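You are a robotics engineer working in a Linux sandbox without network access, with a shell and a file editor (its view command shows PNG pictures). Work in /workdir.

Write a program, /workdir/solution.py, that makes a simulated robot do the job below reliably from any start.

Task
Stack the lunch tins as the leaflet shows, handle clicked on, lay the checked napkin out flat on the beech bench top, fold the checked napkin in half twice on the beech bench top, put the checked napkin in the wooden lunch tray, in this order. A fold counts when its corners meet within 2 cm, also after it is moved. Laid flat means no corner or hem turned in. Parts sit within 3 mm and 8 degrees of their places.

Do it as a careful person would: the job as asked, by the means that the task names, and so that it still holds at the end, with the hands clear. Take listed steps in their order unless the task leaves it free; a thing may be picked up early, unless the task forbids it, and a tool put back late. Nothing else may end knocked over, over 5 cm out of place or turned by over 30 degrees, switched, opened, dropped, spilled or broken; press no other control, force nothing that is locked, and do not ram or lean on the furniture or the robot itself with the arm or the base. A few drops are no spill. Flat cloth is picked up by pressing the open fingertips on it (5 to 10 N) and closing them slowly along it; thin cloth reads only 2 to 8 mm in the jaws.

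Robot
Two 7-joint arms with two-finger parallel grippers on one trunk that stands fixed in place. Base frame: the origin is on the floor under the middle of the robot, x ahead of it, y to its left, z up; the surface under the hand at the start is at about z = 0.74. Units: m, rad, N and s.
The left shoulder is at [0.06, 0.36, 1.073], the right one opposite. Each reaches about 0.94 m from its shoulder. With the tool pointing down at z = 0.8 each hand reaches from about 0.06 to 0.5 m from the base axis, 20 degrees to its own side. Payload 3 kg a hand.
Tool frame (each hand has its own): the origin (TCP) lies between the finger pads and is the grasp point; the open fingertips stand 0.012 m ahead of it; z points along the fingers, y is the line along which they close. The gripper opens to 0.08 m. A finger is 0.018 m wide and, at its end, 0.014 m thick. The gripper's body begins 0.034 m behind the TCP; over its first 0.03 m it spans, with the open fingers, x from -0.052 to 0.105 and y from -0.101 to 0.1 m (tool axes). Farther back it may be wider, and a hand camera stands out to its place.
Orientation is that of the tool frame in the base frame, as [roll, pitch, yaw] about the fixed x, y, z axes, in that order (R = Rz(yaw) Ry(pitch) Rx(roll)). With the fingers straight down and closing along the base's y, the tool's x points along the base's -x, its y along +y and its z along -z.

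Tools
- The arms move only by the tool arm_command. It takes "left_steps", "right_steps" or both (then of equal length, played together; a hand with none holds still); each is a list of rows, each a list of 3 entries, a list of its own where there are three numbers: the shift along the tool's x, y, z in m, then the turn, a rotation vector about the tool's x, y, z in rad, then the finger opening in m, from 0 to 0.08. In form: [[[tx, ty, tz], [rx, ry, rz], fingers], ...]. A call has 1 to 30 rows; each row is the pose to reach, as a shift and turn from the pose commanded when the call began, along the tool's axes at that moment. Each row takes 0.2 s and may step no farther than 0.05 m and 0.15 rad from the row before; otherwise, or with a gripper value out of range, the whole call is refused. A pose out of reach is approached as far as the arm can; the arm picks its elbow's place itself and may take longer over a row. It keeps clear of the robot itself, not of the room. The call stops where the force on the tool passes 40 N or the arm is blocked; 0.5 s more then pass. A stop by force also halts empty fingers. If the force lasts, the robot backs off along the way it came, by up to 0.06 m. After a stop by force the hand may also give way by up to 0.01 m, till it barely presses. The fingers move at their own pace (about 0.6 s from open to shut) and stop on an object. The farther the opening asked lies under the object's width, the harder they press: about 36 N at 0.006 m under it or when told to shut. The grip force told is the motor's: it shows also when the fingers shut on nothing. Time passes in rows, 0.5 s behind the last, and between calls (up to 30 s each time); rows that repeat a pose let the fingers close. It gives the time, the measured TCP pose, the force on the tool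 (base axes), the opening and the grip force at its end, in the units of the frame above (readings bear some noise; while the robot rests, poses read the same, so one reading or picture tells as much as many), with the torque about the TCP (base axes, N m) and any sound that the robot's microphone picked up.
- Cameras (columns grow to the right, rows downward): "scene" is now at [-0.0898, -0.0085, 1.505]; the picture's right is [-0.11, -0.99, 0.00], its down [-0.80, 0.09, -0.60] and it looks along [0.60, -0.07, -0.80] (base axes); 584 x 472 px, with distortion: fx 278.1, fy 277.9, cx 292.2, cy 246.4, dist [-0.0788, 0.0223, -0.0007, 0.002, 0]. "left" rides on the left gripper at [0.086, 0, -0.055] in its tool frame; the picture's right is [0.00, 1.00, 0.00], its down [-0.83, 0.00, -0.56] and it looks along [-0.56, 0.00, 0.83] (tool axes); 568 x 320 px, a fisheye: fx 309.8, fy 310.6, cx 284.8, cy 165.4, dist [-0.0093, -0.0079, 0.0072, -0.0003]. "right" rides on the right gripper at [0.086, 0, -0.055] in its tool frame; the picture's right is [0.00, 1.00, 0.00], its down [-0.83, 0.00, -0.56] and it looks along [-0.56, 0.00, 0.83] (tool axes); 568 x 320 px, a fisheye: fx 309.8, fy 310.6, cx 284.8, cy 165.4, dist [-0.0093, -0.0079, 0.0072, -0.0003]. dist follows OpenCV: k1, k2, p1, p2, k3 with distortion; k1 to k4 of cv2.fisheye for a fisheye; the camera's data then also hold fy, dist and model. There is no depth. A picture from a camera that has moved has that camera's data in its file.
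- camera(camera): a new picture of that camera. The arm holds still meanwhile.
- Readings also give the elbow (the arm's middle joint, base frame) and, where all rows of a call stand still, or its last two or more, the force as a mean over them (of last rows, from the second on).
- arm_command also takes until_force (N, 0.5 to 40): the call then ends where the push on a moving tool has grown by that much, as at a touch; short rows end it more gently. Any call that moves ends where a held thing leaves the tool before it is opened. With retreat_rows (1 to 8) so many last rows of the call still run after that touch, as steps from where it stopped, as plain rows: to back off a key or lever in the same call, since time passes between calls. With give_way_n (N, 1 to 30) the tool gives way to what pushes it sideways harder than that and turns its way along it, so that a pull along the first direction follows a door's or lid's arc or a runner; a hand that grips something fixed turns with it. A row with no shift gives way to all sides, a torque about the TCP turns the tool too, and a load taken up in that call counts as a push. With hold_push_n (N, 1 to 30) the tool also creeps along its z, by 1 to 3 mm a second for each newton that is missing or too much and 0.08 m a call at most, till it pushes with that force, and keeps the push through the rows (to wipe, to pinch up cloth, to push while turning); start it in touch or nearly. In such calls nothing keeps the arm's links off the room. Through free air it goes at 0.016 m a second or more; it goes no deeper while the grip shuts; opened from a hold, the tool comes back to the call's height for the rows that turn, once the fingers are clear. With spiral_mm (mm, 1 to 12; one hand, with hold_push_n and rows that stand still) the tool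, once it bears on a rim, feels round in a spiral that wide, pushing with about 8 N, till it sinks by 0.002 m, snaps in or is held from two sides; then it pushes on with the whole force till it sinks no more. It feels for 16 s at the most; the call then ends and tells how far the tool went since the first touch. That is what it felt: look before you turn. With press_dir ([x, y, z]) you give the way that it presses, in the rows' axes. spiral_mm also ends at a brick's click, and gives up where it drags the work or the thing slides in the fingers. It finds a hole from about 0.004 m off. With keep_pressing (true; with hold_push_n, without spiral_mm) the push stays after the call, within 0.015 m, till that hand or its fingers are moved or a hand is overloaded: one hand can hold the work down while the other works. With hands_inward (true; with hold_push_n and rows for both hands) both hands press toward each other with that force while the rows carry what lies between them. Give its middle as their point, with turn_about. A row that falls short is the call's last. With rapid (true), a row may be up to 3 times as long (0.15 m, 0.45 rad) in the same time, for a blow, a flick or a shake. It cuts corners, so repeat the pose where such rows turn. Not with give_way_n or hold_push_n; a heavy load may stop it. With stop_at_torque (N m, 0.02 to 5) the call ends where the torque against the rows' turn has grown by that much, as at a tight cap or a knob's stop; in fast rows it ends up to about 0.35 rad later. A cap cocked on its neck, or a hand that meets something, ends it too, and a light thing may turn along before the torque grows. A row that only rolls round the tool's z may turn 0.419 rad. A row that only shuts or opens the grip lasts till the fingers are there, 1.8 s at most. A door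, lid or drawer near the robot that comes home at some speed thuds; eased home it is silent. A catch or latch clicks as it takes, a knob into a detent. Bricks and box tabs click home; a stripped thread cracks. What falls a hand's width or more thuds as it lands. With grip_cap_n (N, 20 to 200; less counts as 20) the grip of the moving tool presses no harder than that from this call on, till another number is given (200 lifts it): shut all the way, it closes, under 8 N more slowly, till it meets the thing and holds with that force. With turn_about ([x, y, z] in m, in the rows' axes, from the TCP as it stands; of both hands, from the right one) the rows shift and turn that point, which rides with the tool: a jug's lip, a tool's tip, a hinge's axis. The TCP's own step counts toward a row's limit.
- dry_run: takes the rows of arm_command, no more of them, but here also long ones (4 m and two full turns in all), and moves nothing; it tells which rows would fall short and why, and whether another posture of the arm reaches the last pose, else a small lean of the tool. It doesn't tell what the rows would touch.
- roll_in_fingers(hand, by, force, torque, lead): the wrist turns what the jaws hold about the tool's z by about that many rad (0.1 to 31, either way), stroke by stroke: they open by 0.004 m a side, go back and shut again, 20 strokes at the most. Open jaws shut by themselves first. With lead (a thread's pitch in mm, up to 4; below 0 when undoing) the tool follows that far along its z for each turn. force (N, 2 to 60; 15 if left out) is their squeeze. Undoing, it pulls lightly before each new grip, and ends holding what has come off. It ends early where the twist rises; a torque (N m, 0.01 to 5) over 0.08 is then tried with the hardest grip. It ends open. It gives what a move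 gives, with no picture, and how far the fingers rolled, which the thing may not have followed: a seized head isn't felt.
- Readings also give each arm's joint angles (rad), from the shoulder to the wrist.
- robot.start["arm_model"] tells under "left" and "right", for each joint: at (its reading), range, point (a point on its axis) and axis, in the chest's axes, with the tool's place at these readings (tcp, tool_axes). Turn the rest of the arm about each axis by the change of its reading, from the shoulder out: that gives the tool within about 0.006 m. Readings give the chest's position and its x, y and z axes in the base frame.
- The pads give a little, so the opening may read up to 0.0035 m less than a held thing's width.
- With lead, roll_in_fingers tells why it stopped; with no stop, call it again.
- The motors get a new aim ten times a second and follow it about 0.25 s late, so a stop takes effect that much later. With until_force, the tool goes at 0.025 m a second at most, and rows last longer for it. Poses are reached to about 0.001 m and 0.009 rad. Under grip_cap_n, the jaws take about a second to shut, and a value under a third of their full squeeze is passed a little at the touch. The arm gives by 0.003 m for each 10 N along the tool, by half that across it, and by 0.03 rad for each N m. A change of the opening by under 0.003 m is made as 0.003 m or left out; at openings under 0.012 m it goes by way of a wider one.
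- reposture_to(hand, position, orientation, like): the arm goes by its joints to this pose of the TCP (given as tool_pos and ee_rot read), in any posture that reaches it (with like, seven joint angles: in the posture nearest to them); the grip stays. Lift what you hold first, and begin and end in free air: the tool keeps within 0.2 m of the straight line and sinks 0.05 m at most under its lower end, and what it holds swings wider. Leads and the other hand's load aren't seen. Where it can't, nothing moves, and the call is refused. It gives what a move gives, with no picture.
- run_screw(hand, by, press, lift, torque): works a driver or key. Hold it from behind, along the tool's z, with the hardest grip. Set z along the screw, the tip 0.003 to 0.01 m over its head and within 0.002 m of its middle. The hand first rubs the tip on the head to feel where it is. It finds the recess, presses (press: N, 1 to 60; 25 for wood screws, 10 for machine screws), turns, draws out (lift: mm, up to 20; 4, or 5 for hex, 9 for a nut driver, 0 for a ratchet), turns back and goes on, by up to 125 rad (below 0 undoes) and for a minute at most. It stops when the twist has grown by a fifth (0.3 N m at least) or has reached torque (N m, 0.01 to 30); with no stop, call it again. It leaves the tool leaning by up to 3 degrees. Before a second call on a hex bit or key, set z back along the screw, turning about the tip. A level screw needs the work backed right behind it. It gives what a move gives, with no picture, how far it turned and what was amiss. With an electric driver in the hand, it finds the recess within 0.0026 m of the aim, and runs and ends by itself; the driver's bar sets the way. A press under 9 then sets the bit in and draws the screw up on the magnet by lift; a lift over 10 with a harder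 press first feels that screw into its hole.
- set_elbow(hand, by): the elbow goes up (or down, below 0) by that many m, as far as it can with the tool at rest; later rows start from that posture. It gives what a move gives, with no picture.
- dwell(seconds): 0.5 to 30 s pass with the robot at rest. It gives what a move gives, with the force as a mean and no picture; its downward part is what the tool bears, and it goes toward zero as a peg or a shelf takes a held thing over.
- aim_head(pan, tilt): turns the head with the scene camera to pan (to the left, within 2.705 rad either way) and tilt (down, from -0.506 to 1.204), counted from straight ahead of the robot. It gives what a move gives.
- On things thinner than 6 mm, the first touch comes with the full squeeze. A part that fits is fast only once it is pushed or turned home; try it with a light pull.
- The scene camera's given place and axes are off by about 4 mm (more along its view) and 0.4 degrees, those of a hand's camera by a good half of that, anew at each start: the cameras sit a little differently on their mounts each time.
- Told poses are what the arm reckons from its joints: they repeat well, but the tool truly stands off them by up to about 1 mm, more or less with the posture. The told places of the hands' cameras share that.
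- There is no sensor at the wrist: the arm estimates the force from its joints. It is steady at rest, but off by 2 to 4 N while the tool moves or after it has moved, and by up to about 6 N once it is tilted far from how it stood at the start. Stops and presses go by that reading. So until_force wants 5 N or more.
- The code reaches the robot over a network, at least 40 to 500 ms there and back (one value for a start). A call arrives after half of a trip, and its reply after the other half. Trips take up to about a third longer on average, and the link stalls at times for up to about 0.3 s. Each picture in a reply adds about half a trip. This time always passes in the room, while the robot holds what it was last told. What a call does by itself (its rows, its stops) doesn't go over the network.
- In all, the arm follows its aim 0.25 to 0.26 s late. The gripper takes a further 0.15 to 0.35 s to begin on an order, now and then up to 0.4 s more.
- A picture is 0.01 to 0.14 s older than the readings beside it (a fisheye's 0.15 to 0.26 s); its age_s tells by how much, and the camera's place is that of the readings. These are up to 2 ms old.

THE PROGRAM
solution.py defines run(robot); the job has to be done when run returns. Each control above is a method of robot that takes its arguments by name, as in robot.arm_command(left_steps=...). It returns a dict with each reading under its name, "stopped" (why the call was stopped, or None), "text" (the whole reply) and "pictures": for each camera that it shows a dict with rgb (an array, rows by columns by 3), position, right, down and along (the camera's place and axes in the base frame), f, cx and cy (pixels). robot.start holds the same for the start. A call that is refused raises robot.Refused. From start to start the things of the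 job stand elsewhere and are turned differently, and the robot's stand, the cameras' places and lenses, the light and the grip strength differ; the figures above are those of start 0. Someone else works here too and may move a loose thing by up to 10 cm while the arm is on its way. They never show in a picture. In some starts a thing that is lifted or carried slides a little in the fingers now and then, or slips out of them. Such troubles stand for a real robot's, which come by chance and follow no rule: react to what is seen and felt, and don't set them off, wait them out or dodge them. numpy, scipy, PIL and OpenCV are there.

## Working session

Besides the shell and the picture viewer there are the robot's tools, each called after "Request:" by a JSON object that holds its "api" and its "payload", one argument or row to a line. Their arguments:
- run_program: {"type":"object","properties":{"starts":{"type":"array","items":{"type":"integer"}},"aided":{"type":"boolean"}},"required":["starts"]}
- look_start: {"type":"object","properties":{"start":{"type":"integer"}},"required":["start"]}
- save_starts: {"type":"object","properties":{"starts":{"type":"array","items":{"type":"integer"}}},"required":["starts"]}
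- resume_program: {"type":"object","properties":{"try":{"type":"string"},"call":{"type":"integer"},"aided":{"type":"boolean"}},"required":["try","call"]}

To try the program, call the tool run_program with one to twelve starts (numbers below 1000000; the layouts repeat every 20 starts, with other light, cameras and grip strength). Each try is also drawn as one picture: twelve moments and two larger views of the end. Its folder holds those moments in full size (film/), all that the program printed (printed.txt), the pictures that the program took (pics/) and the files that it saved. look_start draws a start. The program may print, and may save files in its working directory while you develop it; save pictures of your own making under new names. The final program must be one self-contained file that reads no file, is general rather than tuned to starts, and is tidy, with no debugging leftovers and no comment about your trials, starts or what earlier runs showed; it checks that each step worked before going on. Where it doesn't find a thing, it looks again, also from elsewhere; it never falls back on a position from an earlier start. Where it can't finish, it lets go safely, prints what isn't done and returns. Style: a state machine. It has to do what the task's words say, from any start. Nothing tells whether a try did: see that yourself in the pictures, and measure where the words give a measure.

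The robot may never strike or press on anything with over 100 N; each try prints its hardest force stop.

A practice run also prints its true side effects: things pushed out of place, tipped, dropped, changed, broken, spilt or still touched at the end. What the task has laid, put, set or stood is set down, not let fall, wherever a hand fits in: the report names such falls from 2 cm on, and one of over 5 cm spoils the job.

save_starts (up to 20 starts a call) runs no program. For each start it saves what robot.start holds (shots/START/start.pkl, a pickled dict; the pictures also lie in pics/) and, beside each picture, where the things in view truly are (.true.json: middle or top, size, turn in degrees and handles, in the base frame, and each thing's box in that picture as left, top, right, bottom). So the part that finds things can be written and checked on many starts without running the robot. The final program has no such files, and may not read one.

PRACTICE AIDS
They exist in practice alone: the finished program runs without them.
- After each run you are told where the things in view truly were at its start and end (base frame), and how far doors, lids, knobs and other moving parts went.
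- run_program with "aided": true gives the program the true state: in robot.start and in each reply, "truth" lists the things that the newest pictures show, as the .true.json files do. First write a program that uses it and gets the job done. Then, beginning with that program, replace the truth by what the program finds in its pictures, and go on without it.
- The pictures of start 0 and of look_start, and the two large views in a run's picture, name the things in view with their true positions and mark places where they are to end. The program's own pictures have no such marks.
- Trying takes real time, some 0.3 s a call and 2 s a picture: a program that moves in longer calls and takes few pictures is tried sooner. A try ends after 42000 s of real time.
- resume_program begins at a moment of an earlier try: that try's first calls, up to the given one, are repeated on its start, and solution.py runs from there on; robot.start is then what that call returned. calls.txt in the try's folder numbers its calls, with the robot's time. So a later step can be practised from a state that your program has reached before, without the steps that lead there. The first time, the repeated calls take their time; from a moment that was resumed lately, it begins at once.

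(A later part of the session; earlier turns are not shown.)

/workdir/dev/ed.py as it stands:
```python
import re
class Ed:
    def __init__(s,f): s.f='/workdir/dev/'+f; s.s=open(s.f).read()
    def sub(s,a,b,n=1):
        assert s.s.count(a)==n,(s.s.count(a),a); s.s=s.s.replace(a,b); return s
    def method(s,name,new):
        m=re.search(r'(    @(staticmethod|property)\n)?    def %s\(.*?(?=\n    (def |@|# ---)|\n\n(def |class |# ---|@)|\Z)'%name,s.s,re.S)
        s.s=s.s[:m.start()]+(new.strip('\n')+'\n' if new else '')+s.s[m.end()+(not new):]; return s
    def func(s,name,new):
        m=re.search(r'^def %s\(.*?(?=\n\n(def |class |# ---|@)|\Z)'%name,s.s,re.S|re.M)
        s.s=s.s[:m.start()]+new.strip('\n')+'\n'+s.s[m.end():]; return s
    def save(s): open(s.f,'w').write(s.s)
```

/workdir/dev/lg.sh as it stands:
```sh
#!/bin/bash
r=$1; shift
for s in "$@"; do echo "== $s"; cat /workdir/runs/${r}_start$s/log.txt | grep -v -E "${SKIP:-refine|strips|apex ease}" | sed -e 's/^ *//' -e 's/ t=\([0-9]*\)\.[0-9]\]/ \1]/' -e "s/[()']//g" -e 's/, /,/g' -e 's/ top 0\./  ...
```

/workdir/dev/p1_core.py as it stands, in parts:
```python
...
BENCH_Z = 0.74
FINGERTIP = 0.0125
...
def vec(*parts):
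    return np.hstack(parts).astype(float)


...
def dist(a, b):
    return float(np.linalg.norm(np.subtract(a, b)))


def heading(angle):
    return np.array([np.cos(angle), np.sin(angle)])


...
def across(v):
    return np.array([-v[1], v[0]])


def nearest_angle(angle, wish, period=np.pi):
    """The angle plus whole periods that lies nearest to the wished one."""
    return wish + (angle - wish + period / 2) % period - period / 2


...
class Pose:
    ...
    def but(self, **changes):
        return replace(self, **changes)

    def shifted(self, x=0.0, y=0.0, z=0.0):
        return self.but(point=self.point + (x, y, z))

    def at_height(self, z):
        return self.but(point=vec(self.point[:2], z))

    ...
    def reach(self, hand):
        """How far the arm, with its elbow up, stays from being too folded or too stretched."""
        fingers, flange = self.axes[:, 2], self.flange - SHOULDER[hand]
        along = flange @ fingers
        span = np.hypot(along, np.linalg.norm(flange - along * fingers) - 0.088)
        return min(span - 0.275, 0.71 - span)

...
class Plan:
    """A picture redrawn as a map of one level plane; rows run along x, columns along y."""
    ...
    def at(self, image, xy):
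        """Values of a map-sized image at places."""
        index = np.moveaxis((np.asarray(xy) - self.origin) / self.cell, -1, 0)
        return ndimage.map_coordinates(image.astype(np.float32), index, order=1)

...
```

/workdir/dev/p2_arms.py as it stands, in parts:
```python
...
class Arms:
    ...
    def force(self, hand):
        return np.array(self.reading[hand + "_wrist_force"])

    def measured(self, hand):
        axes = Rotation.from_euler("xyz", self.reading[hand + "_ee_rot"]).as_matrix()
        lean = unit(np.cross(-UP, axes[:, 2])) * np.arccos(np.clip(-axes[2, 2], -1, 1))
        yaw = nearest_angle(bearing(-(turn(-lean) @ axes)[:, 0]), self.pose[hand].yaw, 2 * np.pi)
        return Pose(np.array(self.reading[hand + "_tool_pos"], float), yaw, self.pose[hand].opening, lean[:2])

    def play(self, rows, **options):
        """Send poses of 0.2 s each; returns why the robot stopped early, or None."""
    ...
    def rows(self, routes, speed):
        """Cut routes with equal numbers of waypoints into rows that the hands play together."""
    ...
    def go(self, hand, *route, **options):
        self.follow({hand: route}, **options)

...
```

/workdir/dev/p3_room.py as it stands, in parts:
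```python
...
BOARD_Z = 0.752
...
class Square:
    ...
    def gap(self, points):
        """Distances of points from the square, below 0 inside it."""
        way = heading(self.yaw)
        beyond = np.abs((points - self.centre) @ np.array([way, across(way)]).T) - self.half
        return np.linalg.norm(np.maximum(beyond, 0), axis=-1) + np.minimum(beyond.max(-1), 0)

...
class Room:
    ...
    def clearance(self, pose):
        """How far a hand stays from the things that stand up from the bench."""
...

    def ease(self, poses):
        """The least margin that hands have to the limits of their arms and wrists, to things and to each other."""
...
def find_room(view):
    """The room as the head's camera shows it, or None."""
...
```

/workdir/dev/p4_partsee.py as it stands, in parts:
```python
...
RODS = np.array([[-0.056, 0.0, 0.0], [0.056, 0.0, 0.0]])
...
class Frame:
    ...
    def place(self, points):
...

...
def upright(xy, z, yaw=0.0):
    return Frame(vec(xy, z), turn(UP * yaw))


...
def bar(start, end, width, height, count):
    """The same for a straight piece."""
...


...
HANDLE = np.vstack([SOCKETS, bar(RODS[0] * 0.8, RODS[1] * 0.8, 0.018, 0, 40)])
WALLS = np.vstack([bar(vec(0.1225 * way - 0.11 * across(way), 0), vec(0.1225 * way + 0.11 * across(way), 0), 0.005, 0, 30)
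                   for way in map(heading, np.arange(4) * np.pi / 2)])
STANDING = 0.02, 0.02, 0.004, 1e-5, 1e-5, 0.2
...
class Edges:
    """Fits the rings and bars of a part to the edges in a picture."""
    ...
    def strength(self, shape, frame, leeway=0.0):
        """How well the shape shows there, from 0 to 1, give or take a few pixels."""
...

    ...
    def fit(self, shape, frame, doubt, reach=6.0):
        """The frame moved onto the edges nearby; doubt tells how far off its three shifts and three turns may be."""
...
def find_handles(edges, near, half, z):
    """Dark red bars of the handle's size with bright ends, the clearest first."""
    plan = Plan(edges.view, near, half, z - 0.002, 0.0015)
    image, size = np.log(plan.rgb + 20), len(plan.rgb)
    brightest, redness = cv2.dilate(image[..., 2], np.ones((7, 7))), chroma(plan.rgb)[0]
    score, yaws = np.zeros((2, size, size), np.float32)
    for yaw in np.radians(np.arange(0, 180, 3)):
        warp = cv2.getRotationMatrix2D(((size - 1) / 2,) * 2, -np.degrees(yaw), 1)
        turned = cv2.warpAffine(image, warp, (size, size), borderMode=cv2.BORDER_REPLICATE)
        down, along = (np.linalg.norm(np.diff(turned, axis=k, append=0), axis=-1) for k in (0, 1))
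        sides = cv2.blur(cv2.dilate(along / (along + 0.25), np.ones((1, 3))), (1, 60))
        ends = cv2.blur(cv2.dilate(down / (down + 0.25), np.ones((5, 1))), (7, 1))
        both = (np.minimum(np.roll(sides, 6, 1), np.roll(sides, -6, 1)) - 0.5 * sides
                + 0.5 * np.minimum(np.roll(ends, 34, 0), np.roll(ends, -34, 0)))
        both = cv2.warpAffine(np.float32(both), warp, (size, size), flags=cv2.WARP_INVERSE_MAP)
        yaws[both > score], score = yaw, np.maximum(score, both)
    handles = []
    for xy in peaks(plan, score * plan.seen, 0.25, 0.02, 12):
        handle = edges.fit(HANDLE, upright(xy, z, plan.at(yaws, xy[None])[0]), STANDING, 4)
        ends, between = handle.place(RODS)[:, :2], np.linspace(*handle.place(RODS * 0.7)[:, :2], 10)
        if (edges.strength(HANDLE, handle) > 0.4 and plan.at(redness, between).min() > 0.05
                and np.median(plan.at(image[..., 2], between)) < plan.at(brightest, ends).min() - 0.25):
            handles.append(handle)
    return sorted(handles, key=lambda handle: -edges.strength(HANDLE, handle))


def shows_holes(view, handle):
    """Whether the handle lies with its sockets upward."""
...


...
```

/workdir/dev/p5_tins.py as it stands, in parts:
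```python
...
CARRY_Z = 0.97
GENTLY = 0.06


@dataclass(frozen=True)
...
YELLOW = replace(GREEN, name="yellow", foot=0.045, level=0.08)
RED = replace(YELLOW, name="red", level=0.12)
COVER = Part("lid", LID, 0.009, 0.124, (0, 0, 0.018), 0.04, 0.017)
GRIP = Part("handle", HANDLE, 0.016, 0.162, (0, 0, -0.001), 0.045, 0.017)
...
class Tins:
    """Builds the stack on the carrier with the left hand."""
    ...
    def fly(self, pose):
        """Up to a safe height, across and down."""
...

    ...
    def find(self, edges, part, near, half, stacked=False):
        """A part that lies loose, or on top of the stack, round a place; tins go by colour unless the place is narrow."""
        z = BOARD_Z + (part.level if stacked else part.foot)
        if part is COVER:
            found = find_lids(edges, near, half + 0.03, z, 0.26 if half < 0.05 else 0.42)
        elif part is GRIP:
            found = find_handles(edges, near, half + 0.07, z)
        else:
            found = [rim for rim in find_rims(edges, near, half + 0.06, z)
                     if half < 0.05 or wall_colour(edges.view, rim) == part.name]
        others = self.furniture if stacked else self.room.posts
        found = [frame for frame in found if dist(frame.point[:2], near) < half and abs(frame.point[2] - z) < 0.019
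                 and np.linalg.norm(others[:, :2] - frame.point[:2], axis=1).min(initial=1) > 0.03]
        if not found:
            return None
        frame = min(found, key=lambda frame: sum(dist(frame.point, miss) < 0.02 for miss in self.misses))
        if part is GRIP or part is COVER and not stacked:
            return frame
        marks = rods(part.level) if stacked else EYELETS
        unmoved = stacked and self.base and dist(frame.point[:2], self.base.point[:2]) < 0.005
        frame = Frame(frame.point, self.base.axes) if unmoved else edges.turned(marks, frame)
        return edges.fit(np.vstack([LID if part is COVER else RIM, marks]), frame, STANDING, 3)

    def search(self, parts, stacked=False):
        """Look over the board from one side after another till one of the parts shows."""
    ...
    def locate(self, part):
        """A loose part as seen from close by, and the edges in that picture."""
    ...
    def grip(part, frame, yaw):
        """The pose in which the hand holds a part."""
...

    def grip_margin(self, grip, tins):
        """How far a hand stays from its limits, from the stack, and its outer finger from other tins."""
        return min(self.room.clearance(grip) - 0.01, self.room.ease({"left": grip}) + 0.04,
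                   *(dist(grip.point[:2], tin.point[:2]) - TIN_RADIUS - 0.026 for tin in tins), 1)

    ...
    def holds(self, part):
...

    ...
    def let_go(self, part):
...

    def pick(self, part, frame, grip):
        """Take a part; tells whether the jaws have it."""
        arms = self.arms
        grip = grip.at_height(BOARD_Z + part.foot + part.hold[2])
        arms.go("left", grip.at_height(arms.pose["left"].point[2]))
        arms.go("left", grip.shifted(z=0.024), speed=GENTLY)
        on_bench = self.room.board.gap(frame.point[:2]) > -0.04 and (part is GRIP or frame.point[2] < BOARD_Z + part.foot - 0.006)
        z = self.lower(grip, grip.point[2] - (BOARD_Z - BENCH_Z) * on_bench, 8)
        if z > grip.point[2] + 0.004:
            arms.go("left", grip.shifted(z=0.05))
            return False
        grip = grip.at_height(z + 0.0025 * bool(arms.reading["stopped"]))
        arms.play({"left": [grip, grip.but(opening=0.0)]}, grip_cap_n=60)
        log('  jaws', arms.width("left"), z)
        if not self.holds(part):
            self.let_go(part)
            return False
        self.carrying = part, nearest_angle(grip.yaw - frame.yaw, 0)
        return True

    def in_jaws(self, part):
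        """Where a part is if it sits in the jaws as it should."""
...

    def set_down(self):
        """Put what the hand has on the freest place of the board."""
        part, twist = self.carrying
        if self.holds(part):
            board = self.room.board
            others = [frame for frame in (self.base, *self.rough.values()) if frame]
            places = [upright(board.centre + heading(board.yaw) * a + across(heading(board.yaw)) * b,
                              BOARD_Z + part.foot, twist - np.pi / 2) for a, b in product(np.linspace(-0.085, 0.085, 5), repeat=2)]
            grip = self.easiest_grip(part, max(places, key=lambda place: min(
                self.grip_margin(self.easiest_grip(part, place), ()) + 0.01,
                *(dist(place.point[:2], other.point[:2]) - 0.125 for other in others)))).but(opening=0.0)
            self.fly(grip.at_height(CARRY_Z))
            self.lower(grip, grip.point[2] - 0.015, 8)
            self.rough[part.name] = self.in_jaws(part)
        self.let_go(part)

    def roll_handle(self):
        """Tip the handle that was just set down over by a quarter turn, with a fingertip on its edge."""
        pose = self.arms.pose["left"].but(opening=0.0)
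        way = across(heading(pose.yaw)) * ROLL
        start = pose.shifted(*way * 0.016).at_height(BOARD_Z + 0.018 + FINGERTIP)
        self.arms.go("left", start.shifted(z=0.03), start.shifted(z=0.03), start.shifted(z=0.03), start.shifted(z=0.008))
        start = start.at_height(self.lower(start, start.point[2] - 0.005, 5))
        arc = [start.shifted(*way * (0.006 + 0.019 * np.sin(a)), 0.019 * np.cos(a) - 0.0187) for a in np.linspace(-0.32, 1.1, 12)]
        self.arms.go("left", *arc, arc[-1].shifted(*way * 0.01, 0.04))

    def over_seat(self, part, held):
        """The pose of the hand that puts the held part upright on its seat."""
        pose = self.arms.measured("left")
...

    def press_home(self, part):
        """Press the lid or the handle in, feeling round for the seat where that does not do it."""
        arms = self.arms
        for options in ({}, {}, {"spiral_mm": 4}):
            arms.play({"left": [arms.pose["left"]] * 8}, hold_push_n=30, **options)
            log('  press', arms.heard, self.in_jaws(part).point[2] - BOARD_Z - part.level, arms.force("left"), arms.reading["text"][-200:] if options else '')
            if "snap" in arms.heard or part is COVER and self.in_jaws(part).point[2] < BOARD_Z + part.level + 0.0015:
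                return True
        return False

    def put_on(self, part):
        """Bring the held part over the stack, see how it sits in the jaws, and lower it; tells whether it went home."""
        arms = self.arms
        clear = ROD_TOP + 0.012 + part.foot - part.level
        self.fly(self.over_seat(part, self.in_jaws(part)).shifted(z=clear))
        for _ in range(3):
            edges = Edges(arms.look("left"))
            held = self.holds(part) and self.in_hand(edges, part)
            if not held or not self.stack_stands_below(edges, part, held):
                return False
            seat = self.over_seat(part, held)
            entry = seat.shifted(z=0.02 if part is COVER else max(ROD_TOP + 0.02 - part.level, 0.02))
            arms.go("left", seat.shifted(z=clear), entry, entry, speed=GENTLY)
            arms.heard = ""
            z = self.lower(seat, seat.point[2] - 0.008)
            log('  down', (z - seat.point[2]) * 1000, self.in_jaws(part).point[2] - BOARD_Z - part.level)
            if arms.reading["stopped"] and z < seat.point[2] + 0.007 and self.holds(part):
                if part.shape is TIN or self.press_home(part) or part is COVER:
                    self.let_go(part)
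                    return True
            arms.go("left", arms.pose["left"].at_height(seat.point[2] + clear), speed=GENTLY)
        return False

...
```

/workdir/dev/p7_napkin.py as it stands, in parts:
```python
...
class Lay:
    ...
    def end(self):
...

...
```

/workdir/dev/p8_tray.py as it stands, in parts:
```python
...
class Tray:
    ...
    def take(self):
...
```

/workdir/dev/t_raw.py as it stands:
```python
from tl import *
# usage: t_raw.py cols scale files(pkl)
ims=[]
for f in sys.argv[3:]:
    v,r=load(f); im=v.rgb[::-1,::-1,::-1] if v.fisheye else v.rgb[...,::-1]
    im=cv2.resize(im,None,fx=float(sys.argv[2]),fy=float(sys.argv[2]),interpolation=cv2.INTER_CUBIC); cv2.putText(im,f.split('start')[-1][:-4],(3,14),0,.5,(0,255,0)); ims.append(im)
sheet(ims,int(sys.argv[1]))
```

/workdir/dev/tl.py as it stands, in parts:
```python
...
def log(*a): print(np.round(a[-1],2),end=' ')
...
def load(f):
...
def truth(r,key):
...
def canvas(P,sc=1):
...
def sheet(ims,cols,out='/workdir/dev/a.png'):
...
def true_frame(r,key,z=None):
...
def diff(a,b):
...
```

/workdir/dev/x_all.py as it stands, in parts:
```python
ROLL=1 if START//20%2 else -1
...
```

```bash
cd /workdir; for s in 14 5 4; do echo == $s; SKIP="changed by|## |survey" W=130 dev/lg.sh 027 $s | sed -n '/located lid/,$p' | head -34; done
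```

```text
== 14
located lid [553.1711,254.8813,760.7858] -0.0001 -158.7549
jaws 0.0171 0.7789
held [-0.3188,-0.5267,-0.7285] 0.3134
below [-0.0183,0.0278,0.0001] 0.5364
down -1.6273 -0.0012
press  -0.0014 [-5.5,3.1,29.3] 
located handle [656.8334,322.6196,765.6716] 103.7598 -76.2224
jaws 0.0174 0.7644
held [-0.3,-1.0,2.5] [0.1,0.6,0.4] 0.4881 0.6846
below [-0.7227,0.3747,-0.0005] 0.5337
down 12.7094 0.0112
held [-0.1,-0.3,-0.4] [0.2,0.4,0.6] 0.4947 0.6856
below [-0.7748,0.4136,-0.0004] 0.5427
== 5
located lid [555.8054,214.4802,760.0582] -0.0007 -158.7549
jaws 0.0173 0.7789
held [-0.3766,0.4108,-0.4387] 0.4318
below [-0.2402,0.119,0.0001] 0.5559
down -0.9715 -0.0012
press  -0.0014 [-7.8,4.4,31.2] 
located handle [647.0899,410.7377,766.6142] 97.2184 -83.7072
jaws 0.0174 0.7641
[57 109] stopped in row 6 left hand: the held thing left the tool; the commanded pose is now the 
TROUBLE stopped in row 6 left hand: the held thing left the tool; the commanded pose is now the measured o []
located handle [780.6407,454.65,758.7521] 105.86 -73.5295
jaws 0.0154 0.7556
TROUBLE the handle part does not stay in view []
== 4
located lid [559.7755,158.9323,761.711] 0.0004 -158.7549
jaws 0.017 0.7785
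held [-0.055,-0.0749,0.4576] 0.3922
below [1.0845,-0.3204,0.0001] 0.5666
down 0.0121 -0.0011
press  -0.0012 [-6.1,2.2,30.3] 
TROUBLE the handle part does not stay in view []
TROUBLE the handle part does not stay in view []
```

```bash
cd /workdir/dev; R=../runs; ls $R/027_start4/*.pkl $R/027_start5/*.pkl | sed 's/.*start//' | tr '\n' ' ' | cut -c300-; echo;  ls $R/027_start14/*.pkl | sed 's/.*start//' | tr '\n' ' '
```

```text
pkl 4/072_search.pkl 4/074_locate.pkl 4/076_search.pkl 4/078_locate.pkl 4/080_survey.pkl 4/082_search.pkl 4/084_locate.pkl 4/086_search.pkl 4/088_locate.pkl 4/090_search.pkl 4/092_locate.pkl 4/094_search.pkl 4/096_locate.pkl 4/098_survey.pkl 4/100_search.pkl 4/102_locate.pkl 4/104_search.pkl 4/106_locate.pkl 4/108_search.pkl 4/110_locate.pkl 4/112_search.pkl 5/003_run.pkl 5/005_search.pkl 5/007_survey.pkl 5/009_locate.pkl 5/015_put_on.pkl 5/021_survey.pkl 5/023_locate.pkl 5/029_put_on.pkl 5/035_survey.pkl 5/037_locate.pkl 5/043_put_on.pkl 5/050_survey.pkl 5/052_locate.pkl 5/061_survey.pkl 5/063_search.pkl 5/065_locate.pkl 5/067_search.pkl 5/069_locate.pkl 5/071_search.pkl 5/073_locate.pkl 5/086_survey.pkl 5/088_locate.pkl 5/090_search.pkl 5/092_locate.pkl 5/094_search.pkl 5/096_locate.pkl 5/098_search.pkl 5/100_locate.pkl 5/102_survey.pkl 5/104_search.pkl 5/106_locate.pkl 

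14/003_run.pkl 14/005_search.pkl 14/007_survey.pkl 14/009_locate.pkl 14/018_survey.pkl 14/020_search.pkl 14/022_locate.pkl 14/032_survey.pkl 14/034_locate.pkl 14/040_put_on.pkl 14/046_survey.pkl 14/048_locate.pkl 14/056_survey.pkl 14/058_search.pkl 14/060_search.pkl 14/062_locate.pkl 14/068_put_on.pkl 14/074_survey.pkl 14/076_locate.pkl 14/082_put_on.pkl 14/089_survey.pkl 14/091_locate.pkl 14/097_put_on.pkl 14/101_put_on.pkl 
```

```bash
cd /workdir/dev; R=../runs; python3 t_raw.py 3 0.85 $R/027_start4/082_search.pkl $R/027_start4/084_locate.pkl $R/027_start4/088_locate.pkl $R/027_start5/065_locate.pkl $R/027_start5/073_locate.pkl $R/027_start5/088_locate.pkl $R/027_start14/097_put_on.pkl $R/027_start14/089_survey.pkl $(ls $R/027_start7/*put_on.pkl | tail -1);  SKIP="changed by|## |survey" W=130 ./lg.sh 027 14 | head -22
```

```text
== 14
located yellow [402.0536,417.3508,793.8594] -89.6121 -92.4502
jaws 0.0034 0.7901
[14 31] stopped in row 5 left hand: the held thing left the tool; the commanded pose is now the 
TROUBLE stopped in row 5 left hand: the held thing left the tool; the commanded pose is now the measured o []
located yellow [435.3106,411.9326,794.2101] -87.0 -87.158
jaws 0.0036 0.7906
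located yellow [407.2098,411.4249,792.7963] 86.9046 -118.5216
jaws 0.0031 0.7896
held [2.1,-4.8,-3.2] [-0.1,-1.0,7.3] 0.5524 0.737
below [0.1071,0.041,0.0001] 0.5086
down 0.0579 0.0008
located red [533.1761,417.5864,793.9122] -89.4366 -89.9723
jaws 0.0 0.7901
located red [463.8794,383.4009,794.9373] -89.9982 -90.1239
jaws 0.0034 0.7903
held [-0.1,-5.1,-0.0] [-0.3,-0.9,5.0] 0.5648 0.7374
below [0.0521,-0.2148,0.0002] 0.5373
down 0.7831 0.0006
located lid [553.1711,254.8813,760.7858] -0.0001 -158.7549
jaws 0.0171 0.7789
held [-0.3188,-0.5267,-0.7285] 0.3134
```

View /workdir/dev/a.png

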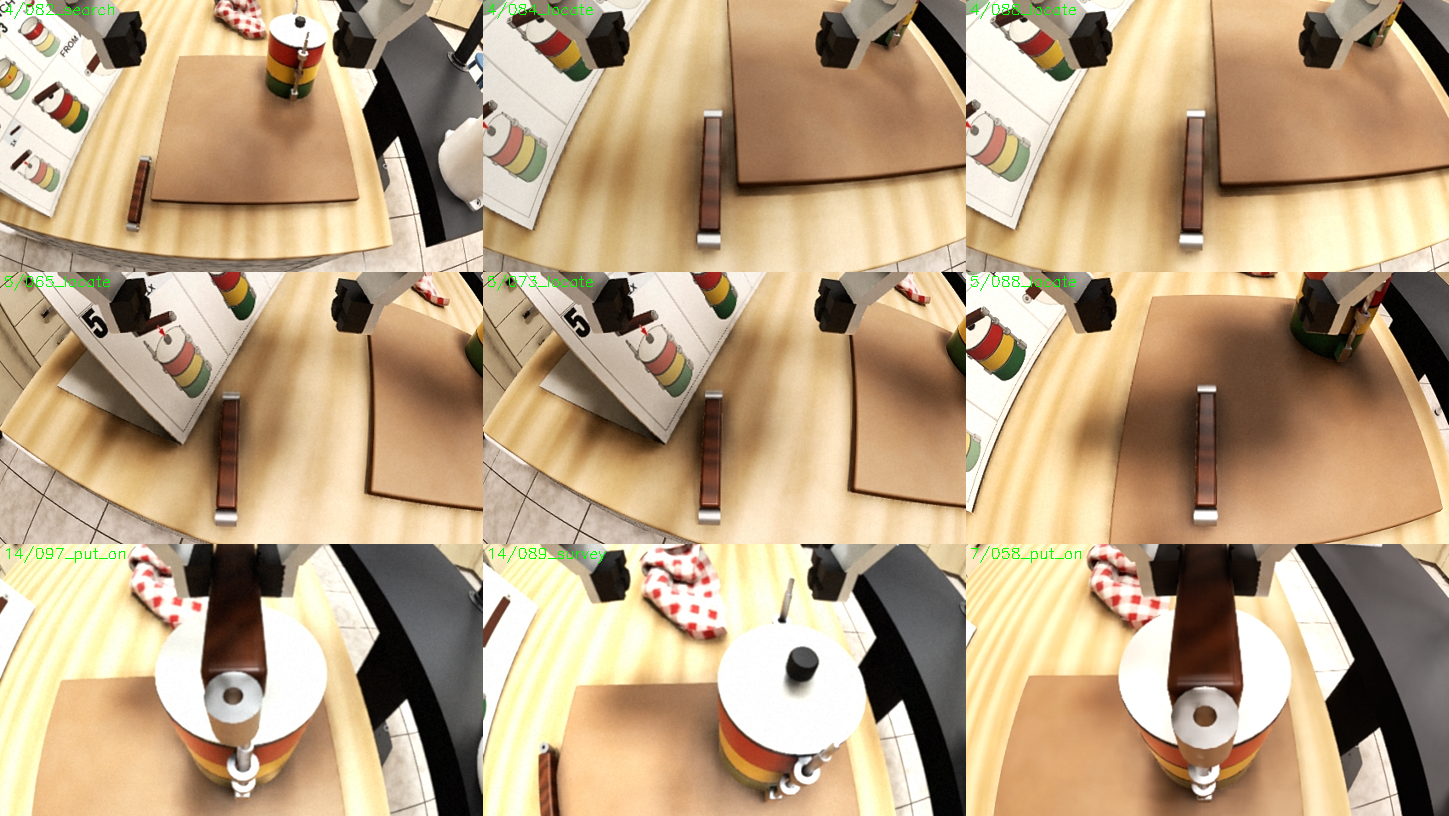

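```bash
cd /workdir/dev; cat t_handle.py; grep -n "" ../runs/027_start5/log.txt | sed -n '/780.64/,+8p' | cut -c1-150; sed -n 74,86p ../runs/027_start5/calls.txt | tr '\n' ';'
cat > t_h3.py <<'E'
from tl import *
ims=[]
for f in ['4/084_locate','4/082_search','24/084_locate','5/065_locate','5/073_locate','5/088_locate','5/052_locate']:
    fs=glob.glob('../runs/027_start%s.pkl'%f) or sorted(glob.glob('../runs/027_start24/*locate.pkl'))[-1:]
    v,r=load(fs[0]); e=Edges(v); t=truth(r,'handle'); fr=true_frame(r,'handle')
    hs=find_handles(e,fr.point[:2],0.1,BOARD_Z+0.016)
    h=e.fit(HANDLE,fr,STANDING,4)
    print(f,t['centre'],t['size'],t['foot_top_z'],t['tilt'],len(hs),diff(h,fr),round(e.strength(HANDLE,h),2),[round(e.strength(bar(RODS[0]*.8,RODS[1]*.8,w,0,40),h,1),2) for w in (.012,.014,.016,.018)])
    P=Plan(v,fr.point,0.075,fr.point[2],0.0004); ims.append(canvas(P)[0][:,:])
sheet([i[120:260] for i in ims],4)
E
python3 t_h3.py
```

```text
from tl import *
fs=sorted(glob.glob('../runs/008_start*/014_parts.pkl')+glob.glob('../runs/005_start*/v[456]handle.pkl')+glob.glob('../runs/025_start*/0[456]?_locate.pkl')+glob.glob('../runs/025_start*/0[56]?_search.pkl'))
for f in fs:
    v,r=load(f); E=Edges(v); t=truth(r,'handle')
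    if not t or dist(v.place[:2],t['centre'][:2])>0.25: continue
    L=find_handles(E,t['centre'][:2],0.4 if 'search' in f or 'parts' in f else 0.1,0.768); fr=L[0] if L else None
    print(f[8:-4].replace('_start','/')[:16],end=' ')
    if fr: print(shows_holes(v,fr),'%dmm %d° z%d s%.2f'%(dist(t['centre'][:2],fr.point[:2])*1000,np.degrees(nearest_angle(fr.yaw-np.radians(t['yaw']),0)),fr.point[2]*1000,E.strength(HANDLE,fr)),t['tilt'] or '',[round(E.strength(HANDLE,h),2) for h in L[1:]])
    else: print('NONE')
36:  located handle [780.6407, 454.65, 758.7521] 105.86 -73.5295
37:  jaws 0.0154 0.7556
38:   [79 t=166.2] stopped in row 22 (left hand): the force on the tool changed by as much as was asked; the 
39:   [83 t=172.0] stopped in row 2 (left hand): the force on the tool changed by as much as was asked; the c
40:## stack_tins 175.4
41:  survey 3 [425.471, 210.3636, 749.758] -89.9096
42:TROUBLE the handle part does not stay in view []
43:## stack_tins 215.8
44:  survey 3 [425.0574, 210.2733, 749.9945] -89.8033
74 146.3 s arm_command;75 149.2 s arm_command;76 151.4 s arm_command;77 153.5 s arm_command;78 156.9 s arm_command;79 166.2 s arm_command;80 167.8 s arm_command;81 168.9 s arm_command;82 170.5 s arm_command;83 172.0 s arm_command;84 175.4 s arm_command;85 178.1 s arm_command;86 178.4 s camera;4/084_locate [0.675, 0.388, 0.749] [0.126, 0.018, 0.016] [0.74, 0.758] 90 0 ([-1.7, 3.2, -1.0], [0.0, 0.0, -1.7]) 0.33 [0.39, 0.51, 0.45, 0.42]
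4/082_search [0.675, 0.388, 0.749] [0.126, 0.018, 0.016] [0.74, 0.758] 90 1 ([-1.3, 4.6, -1.6], [0.0, -0.0, -0.3]) 0.52 [0.54, 0.69, 0.66, 0.75]
24/084_locate [0.675, 0.388, 0.749] [0.126, 0.018, 0.016] [0.74, 0.758] 90 0 ([-11.9, -12.0, -1.6], [0.0, -0.0, -12.3]) 0.59 [0.32, 0.33, 0.34, 0.34]
5/065_locate [0.78, 0.453, 0.749] [0.126, 0.018, 0.016] [0.74, 0.758] 90 0 ([1.1, -1.0, -3.3], [0.0, 0.0, 0.0]) 0.39 [0.51, 0.55, 0.56, 0.47]
5/073_locate [0.78, 0.453, 0.749] [0.126, 0.018, 0.016] [0.74, 0.758] 90 1 ([1.9, -2.1, -5.1], [0.0, 0.0, -0.1]) 0.41 [0.51, 0.55, 0.54, 0.47]
5/088_locate [0.578, 0.372, 0.761] [0.126, 0.018, 0.016] [0.752, 0.77] 90 0 ([0.9, -2.5, -3.3], [0.0, 0.0, 0.3]) 0.36 [0.49, 0.56, 0.46, 0.42]
5/052_locate [0.647, 0.412, 0.76] [0.126, 0.018, 0.016] [0.752, 0.768] 0 1 ([0.1, -1.3, -1.4], [0.0, 0.0, -0.8]) 0.63 [0.48, 0.64, 0.61, 0.55]
```

View /workdir/dev/a.png

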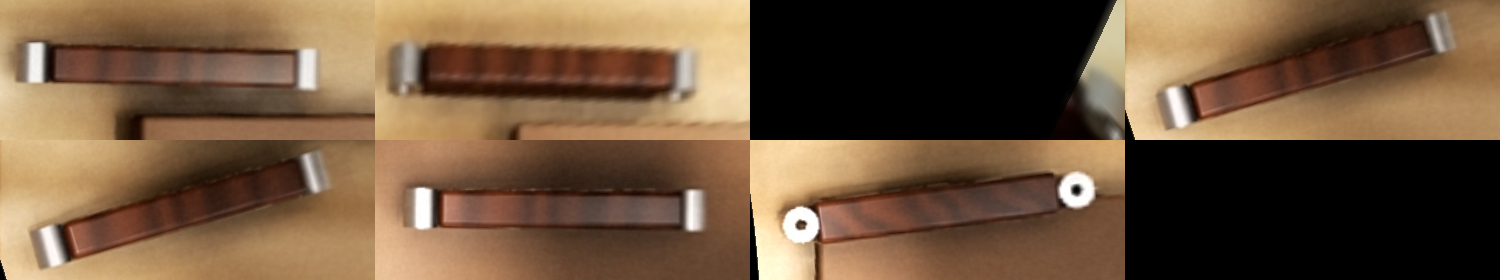

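```bash
cd /workdir/dev; python3 - <<'E'
from ed import Ed
e=Ed('p4_partsee.py')
e.sub('''WALLS = np''','''HANDLE_ON_SIDE = np.vstack([bar(RODS[0] * 0.8, RODS[1] * 0.8, 0.0145, 0, 40),
                            *(bar(rod + (0, -0.006, -0.009), rod + (0, 0.006, -0.009), 0.014, 0.014, 12) for rod in RODS)])
WALLS = np''')
e.sub('''        handle = edges.fit(HANDLE, upright(xy, z, plan.at(yaws, xy[None])[0]), STANDING, 4)
''','''        fits = [(shape, edges.fit(shape, upright(xy, z, plan.at(yaws, xy[None])[0]), STANDING, 4))
                for shape in (HANDLE, HANDLE_ON_SIDE)]
        strength, handle = max(((edges.strength(*fit), fit[1]) for fit in fits), key=lambda entry: entry[0])
''')
e.sub('if (edges.strength(HANDLE, handle) > 0.4 and','if (strength > 0.4 and')
e.sub('''            handles.append(handle)
    return sorted(handles, key=lambda handle: -edges.strength(HANDLE, handle))''','''            handles.append((strength, handle))
    return [handle for _, handle in sorted(handles, key=lambda entry: -entry[0])]''')
e.save()
E
cat > t_h3.py <<'E'
from tl import *
fs=[]
for s in (4,24,5,17,14,1,18): 
    a=sorted(glob.glob('../runs/027_start%d/*locate.pkl'%s)); fs+=a[-5:] if s in(4,24,5) else a[-1:]
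    fs+=sorted(glob.glob('../runs/027_start%d/*search.pkl'%s))[-2:]
for f in fs:
    v,r=load(f); e=Edges(v); t=truth(r,'handle')
    if not t: print(f[-22:],'no truth'); continue
    fr=true_frame(r,'handle')
    hs=find_handles(e,fr.point[:2],0.1 if 'loc' in f else 0.4,BOARD_Z+0.016)
    print(f[17:-4],t['tilt'],[(np.int32((h.point-fr.point)*1000).tolist(),round(np.degrees(nearest_angle(h.yaw-fr.yaw,0))),round(e.strength(HANDLE,h),2),round(e.strength(HANDLE_ON_SIDE,h),2),bool(shows_holes(v,h))) for h in hs[:2]])
v,r=load('../runs/027_start10/003_run.pkl'); room=find_room(v)
class A: pass
T=Tins(A(),room); T.base=upright((0.339,0.278),0.749,np.radians(-87))
T.room.posts=np.vstack([T.furniture]+[vec(end[:2],0.008,0.914) for end in T.base.place(RODS)]+[vec(T.base.point[:2],.048,.795)])
g=T.grip(YELLOW,upright((.3066,.439),.794),np.radians(-87)); print(g.reach('left'),room.clearance(g),room.ease({'left':g}))
E
python3 t_h3.py | sed 's/, /,/g'
```

```text
4/092_locate 90 [([0,15,10],0,0.2,0.51,False)]
4/096_locate 90 []
4/102_locate 90 [([0,15,11],0,0.19,0.53,False)]
4/106_locate 90 [([0,9,16],0,0.15,0.54,False)]
4/110_locate 90 [([0,15,10],0,0.19,0.54,False)]
4/108_search 90 [([-3,7,8],0,0.43,0.64,False),([-384,-97,6],1,0.44,0.47,False)]
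4/112_search 90 [([-3,6,9],0,0.41,0.64,False),([-264,-315,11],74,0.35,0.47,False)]
24/088_locate 90 [([0,5,2],0,0.26,0.55,False)]
24/092_locate 90 []
24/096_locate 90 [([0,12,2],0,0.27,0.54,False)]
24/100_locate 90 []
24/106_locate 90 []
24/098_search 90 [([-10,5,12],-1,0.38,0.65,False),([-389,-96,9],1,0.4,0.47,False)]
24/104_search 90 [([-8,6,11],-1,0.39,0.65,False),([-388,-97,8],1,0.4,0.48,False)]
5/088_locate 90 [([-1,0,-1],0,0.26,0.48,False)]
5/092_locate 90 [([-1,1,0],0,0.29,0.48,False)]
5/096_locate 90 []
5/100_locate 90 [([-1,0,-1],1,0.28,0.49,False)]
5/106_locate 90 []
5/098_search 90 [([0,-2,-4],0,0.43,0.64,False)]
5/104_search 90 [([0,-2,-4],0,0.45,0.64,False)]
17/066_locate 0 [([-2,0,-2],0,0.7,0.54,True)]
17/005_search 10 []
14/091_locate 0 [([2,-3,-2],0,0.62,0.44,True)]
14/058_search 0 [([0,6,-1],0,0.55,0.43,False),([-360,-3,0],-14,0.41,0.44,False)]
14/060_search 0 [([200,-273,1],-11,0.64,0.63,False),([0,-3,4],1,0.37,0.54,False)]
1/052_locate 0 [([2,1,2],0,0.65,0.52,True)]
1/005_search 0 [([2,1,2],0,0.67,0.52,True),([258,-231,0],15,0.55,0.43,False)]
18/065_locate 0 [([-3,-2,-3],0,0.62,0.45,True)]
18/005_search 0 [([-5,-2,-2],0,0.66,0.51,True)]
18/034_search 0 [([-5,-1,-2],0,0.66,0.52,True)]
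-0.04570253186084908 0.04088264079643672 -0.04570253186084908
```

```bash
cd /workdir/dev; python3 - <<'E'
from ed import Ed
e=Ed('p4_partsee.py')
e.sub('np.ones((1, 3))), (1, 60))','np.ones((1, 3))), (1, 56))')
e.sub('''        both = (np.minimum(np.roll(sides, 6, 1), np.roll(sides, -6, 1)) - 0.5 * sides
                + 0.5 * np.minimum(np.roll(ends, 34, 0), np.roll(ends, -34, 0)))''','''        flanks = np.maximum(*(np.minimum(np.roll(sides, k, 1), np.roll(sides, -k, 1)) for k in (5, 6)))
        both = flanks - 0.5 * sides + 0.5 * np.minimum(np.roll(ends, 33, 0), np.roll(ends, -33, 0))''')
e.save()
e=Ed('p5_tins.py')
e.sub('''            found = find_handles(edges, near, half + 0.07, z)
''','''            found = find_handles(edges, near, half + 0.07, z)
            if not stacked:
                lower = find_handles(edges, near, half + 0.07, z - 0.011)
                found = ([frame for frame in found if self.room.board.gap(frame.point[:2]) < 0.005]
                         + [frame for frame in lower if self.room.board.gap(frame.point[:2]) > -0.02])
''')
e.sub('''abs(frame.point[2] - z) < 0.019
                 and np''','''abs(frame.point[2] - z) < 0.021
                 and frame.point[0] > self.room.near
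                 and np''')
e.sub('self.room.ease({"left": grip}) + 0.04,','self.room.ease({"left": grip}) + 0.06,')
e.method('set_down','''
    def set_down(self):
        """Put what the hand has on the freest place of the board, turned so that it is easy to take."""
        part, twist = self.carrying
        if self.holds(part):
            board, way = self.room.board, heading(self.room.board.yaw)
            others = [frame for frame in (self.base, *self.rough.values()) if frame]
            places = [upright(board.centre + way * a + across(way) * b, BOARD_Z + part.foot, -np.pi / 2)
                      for a, b in product(np.linspace(-0.09, 0.09, 7), repeat=2)]
            yaws = (-2.7, -2.7) if part is COVER else (twist - np.pi / 2, -np.pi / 2)
            place = max(places, key=lambda place: min(
                *(self.grip_margin(self.grip(part, place, yaw)) for yaw in yaws),
                *(dist(place.point[:2], other.point[:2]) - 0.125 for other in others)))
            grip = self.grip(part, place, yaws[0]).but(opening=0.0)
            self.fly(grip.at_height(CARRY_Z))
            self.lower(grip, grip.point[2] - 0.015, 8)
            self.rough[part.name] = self.in_jaws(part)
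        self.let_go(part)
''')
e.sub('def grip_margin(self, grip, tins):','def grip_margin(self, grip, tins=()):')
e.method('lower','''
    def lower(self, pose, z, force=7, speed=0.05):
        """Down till the hand meets something; gives the height where it did, or that of the end of the way."""
        self.arms.play(self.arms.rows({"left": [pose.at_height(z)]}, speed), until_force=force)
        return self.arms.measured("left").point[2]
''')
e.sub('(BOARD_Z - BENCH_Z) * on_bench, 8)','(BOARD_Z - BENCH_Z) * on_bench, 8, 0.017 if part is GRIP else 0.05)')
e.method('roll_handle','''
    def roll_handle(self):
        """Tip the handle that was just set down over by a quarter turn, with one fingertip pressed on its top."""
        arms = self.arms
        way = across(heading(arms.pose["left"].yaw)) * ROLL
        start = arms.pose["left"].but(opening=0.04).shifted(*-way * ROLL_AT).at_height(BOARD_Z + 0.018 + FINGERTIP)
        arms.go("left", start.at_height(arms.pose["left"].point[2]), start.shifted(z=0.02), start.shifted(z=0.002), ease=4)
        start = arms.pose["left"]
        arms.play({"left": [start] * 4 + [start.shifted(*way * by) for by in np.linspace(0.002, 0.022, 11)]}, hold_push_n=7)
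        log('  rolled', arms.pose["left"].point[2] - BOARD_Z - FINGERTIP, arms.force("left"))
        arms.go("left", arms.pose["left"].shifted(*way * 0.008, 0.01), arms.pose["left"].shifted(*way * 0.012, 0.05), speed=GENTLY)
''')
e.method('press_home','''
    def press_home(self, part):
        """Press the lid or the handle in, feeling round for the seat where it stays high; tells whether it went home."""
        arms = self.arms
        for attempt in range(3):
            high = self.in_jaws(part).point[2] > BOARD_Z + part.level + 0.005
            options = {"spiral_mm": 3} if high or attempt == 2 else {}
            arms.play({"left": [arms.pose["left"]] * 8}, hold_push_n=30, **options)
            log('  press', arms.heard[:6], self.in_jaws(part).point[2] - BOARD_Z - part.level, arms.force("left"), [l for l in arms.reading["text"].split('\\n') if 'piral' in l or 'felt' in l or 'touch' in l] if options else '')
            if "snap" in arms.heard or part is COVER and self.in_jaws(part).point[2] < BOARD_Z + part.level + 0.001:
                return True
        return False
''')
e.sub('z < seat.point[2] + 0.007 and self.holds(part)','z < seat.point[2] + (0.017 if part is GRIP else 0.007) and self.holds(part)')
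e.sub('LID, 0.009, 0.124,','LID, 0.009, 0.123,')
e.sub('GENTLY = 0.06\n','GENTLY = 0.06\nROLL, ROLL_AT = 1, 0.021\n')
e.save()
E
cat > t_h3.py <<'E'
from tl import *
class A: pass
for s in (4,24,5,17,14,1,18,2,7): 
  v,r=load('../runs/027_start%d/003_run.pkl'%s); T=Tins(A(),find_room(v)); out=[]
  a=sorted(glob.glob('../runs/027_start%d/*locate.pkl'%s)); fs=a[-5:] if s in(4,24,5) else a[-1:]
  fs+=sorted(glob.glob('../runs/027_start%d/*search.pkl'%s))[-2:]
  for f in fs:
    v,r=load(f); e=Edges(v); t=truth(r,'handle')
    if not t: continue
    fr=true_frame(r,'handle')
    h=T.find(e,GRIP,fr.point[:2] if 'loc' in f else T.room.board.centre,0.03 if 'loc' in f else 0.38)
    out.append(f[-14:-9]+(' %s%d %s'%(np.int32((h.point-fr.point)*1000).tolist(),np.degrees(nearest_angle(h.yaw-fr.yaw,0)),'HS'[not shows_holes(v,h)]) if h else ' NONE'))
  print(s,' | '.join(out).replace(', ',','))
E
time python3 t_h3.py
```

```text
4 092_l [1,6,-1]0 S | 096_l NONE | 102_l [1,6,0]0 S | 106_l [1,6,-1]0 S | 110_l [1,6,0]0 S | 108_s [-300,-277,11]-36 S | 112_s [0,4,-1]0 S
24 088_l [0,4,1]0 S | 092_l NONE | 096_l [0,4,0]0 S | 100_l NONE | 106_l NONE | 098_s [-308,-285,9]-37 S | 104_s [-1,3,-2]0 S
5 088_l [-1,-4,-6]0 S | 092_l [-1,-4,-5]0 S | 096_l NONE | 100_l [-1,0,-1]0 S | 106_l NONE | 098_s [0,-2,-4]0 S | 104_s [0,-2,-4]0 S
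17 066_l [-2,0,-2]0 H | 005_s [-143,-529,-26]-69 S
14 091_l [2,-3,-2]0 H | 058_s [0,6,-1]0 S | 060_s [0,-3,4]0 S
1 052_l [2,1,2]0 H | 005_s [2,1,2]0 H
18 065_l [-3,-2,-3]0 H | 005_s [-5,-2,-2]0 H | 034_s [-5,-1,-2]0 H
2 052_l [-1,0,0]0 H | 005_s [-3,0,0]0 H
7 052_l [0,0,1]0 H | 005_s [0,0,2]0 H
real	1m32.727s
user	1m33.611s
sys	0m4.257s
```

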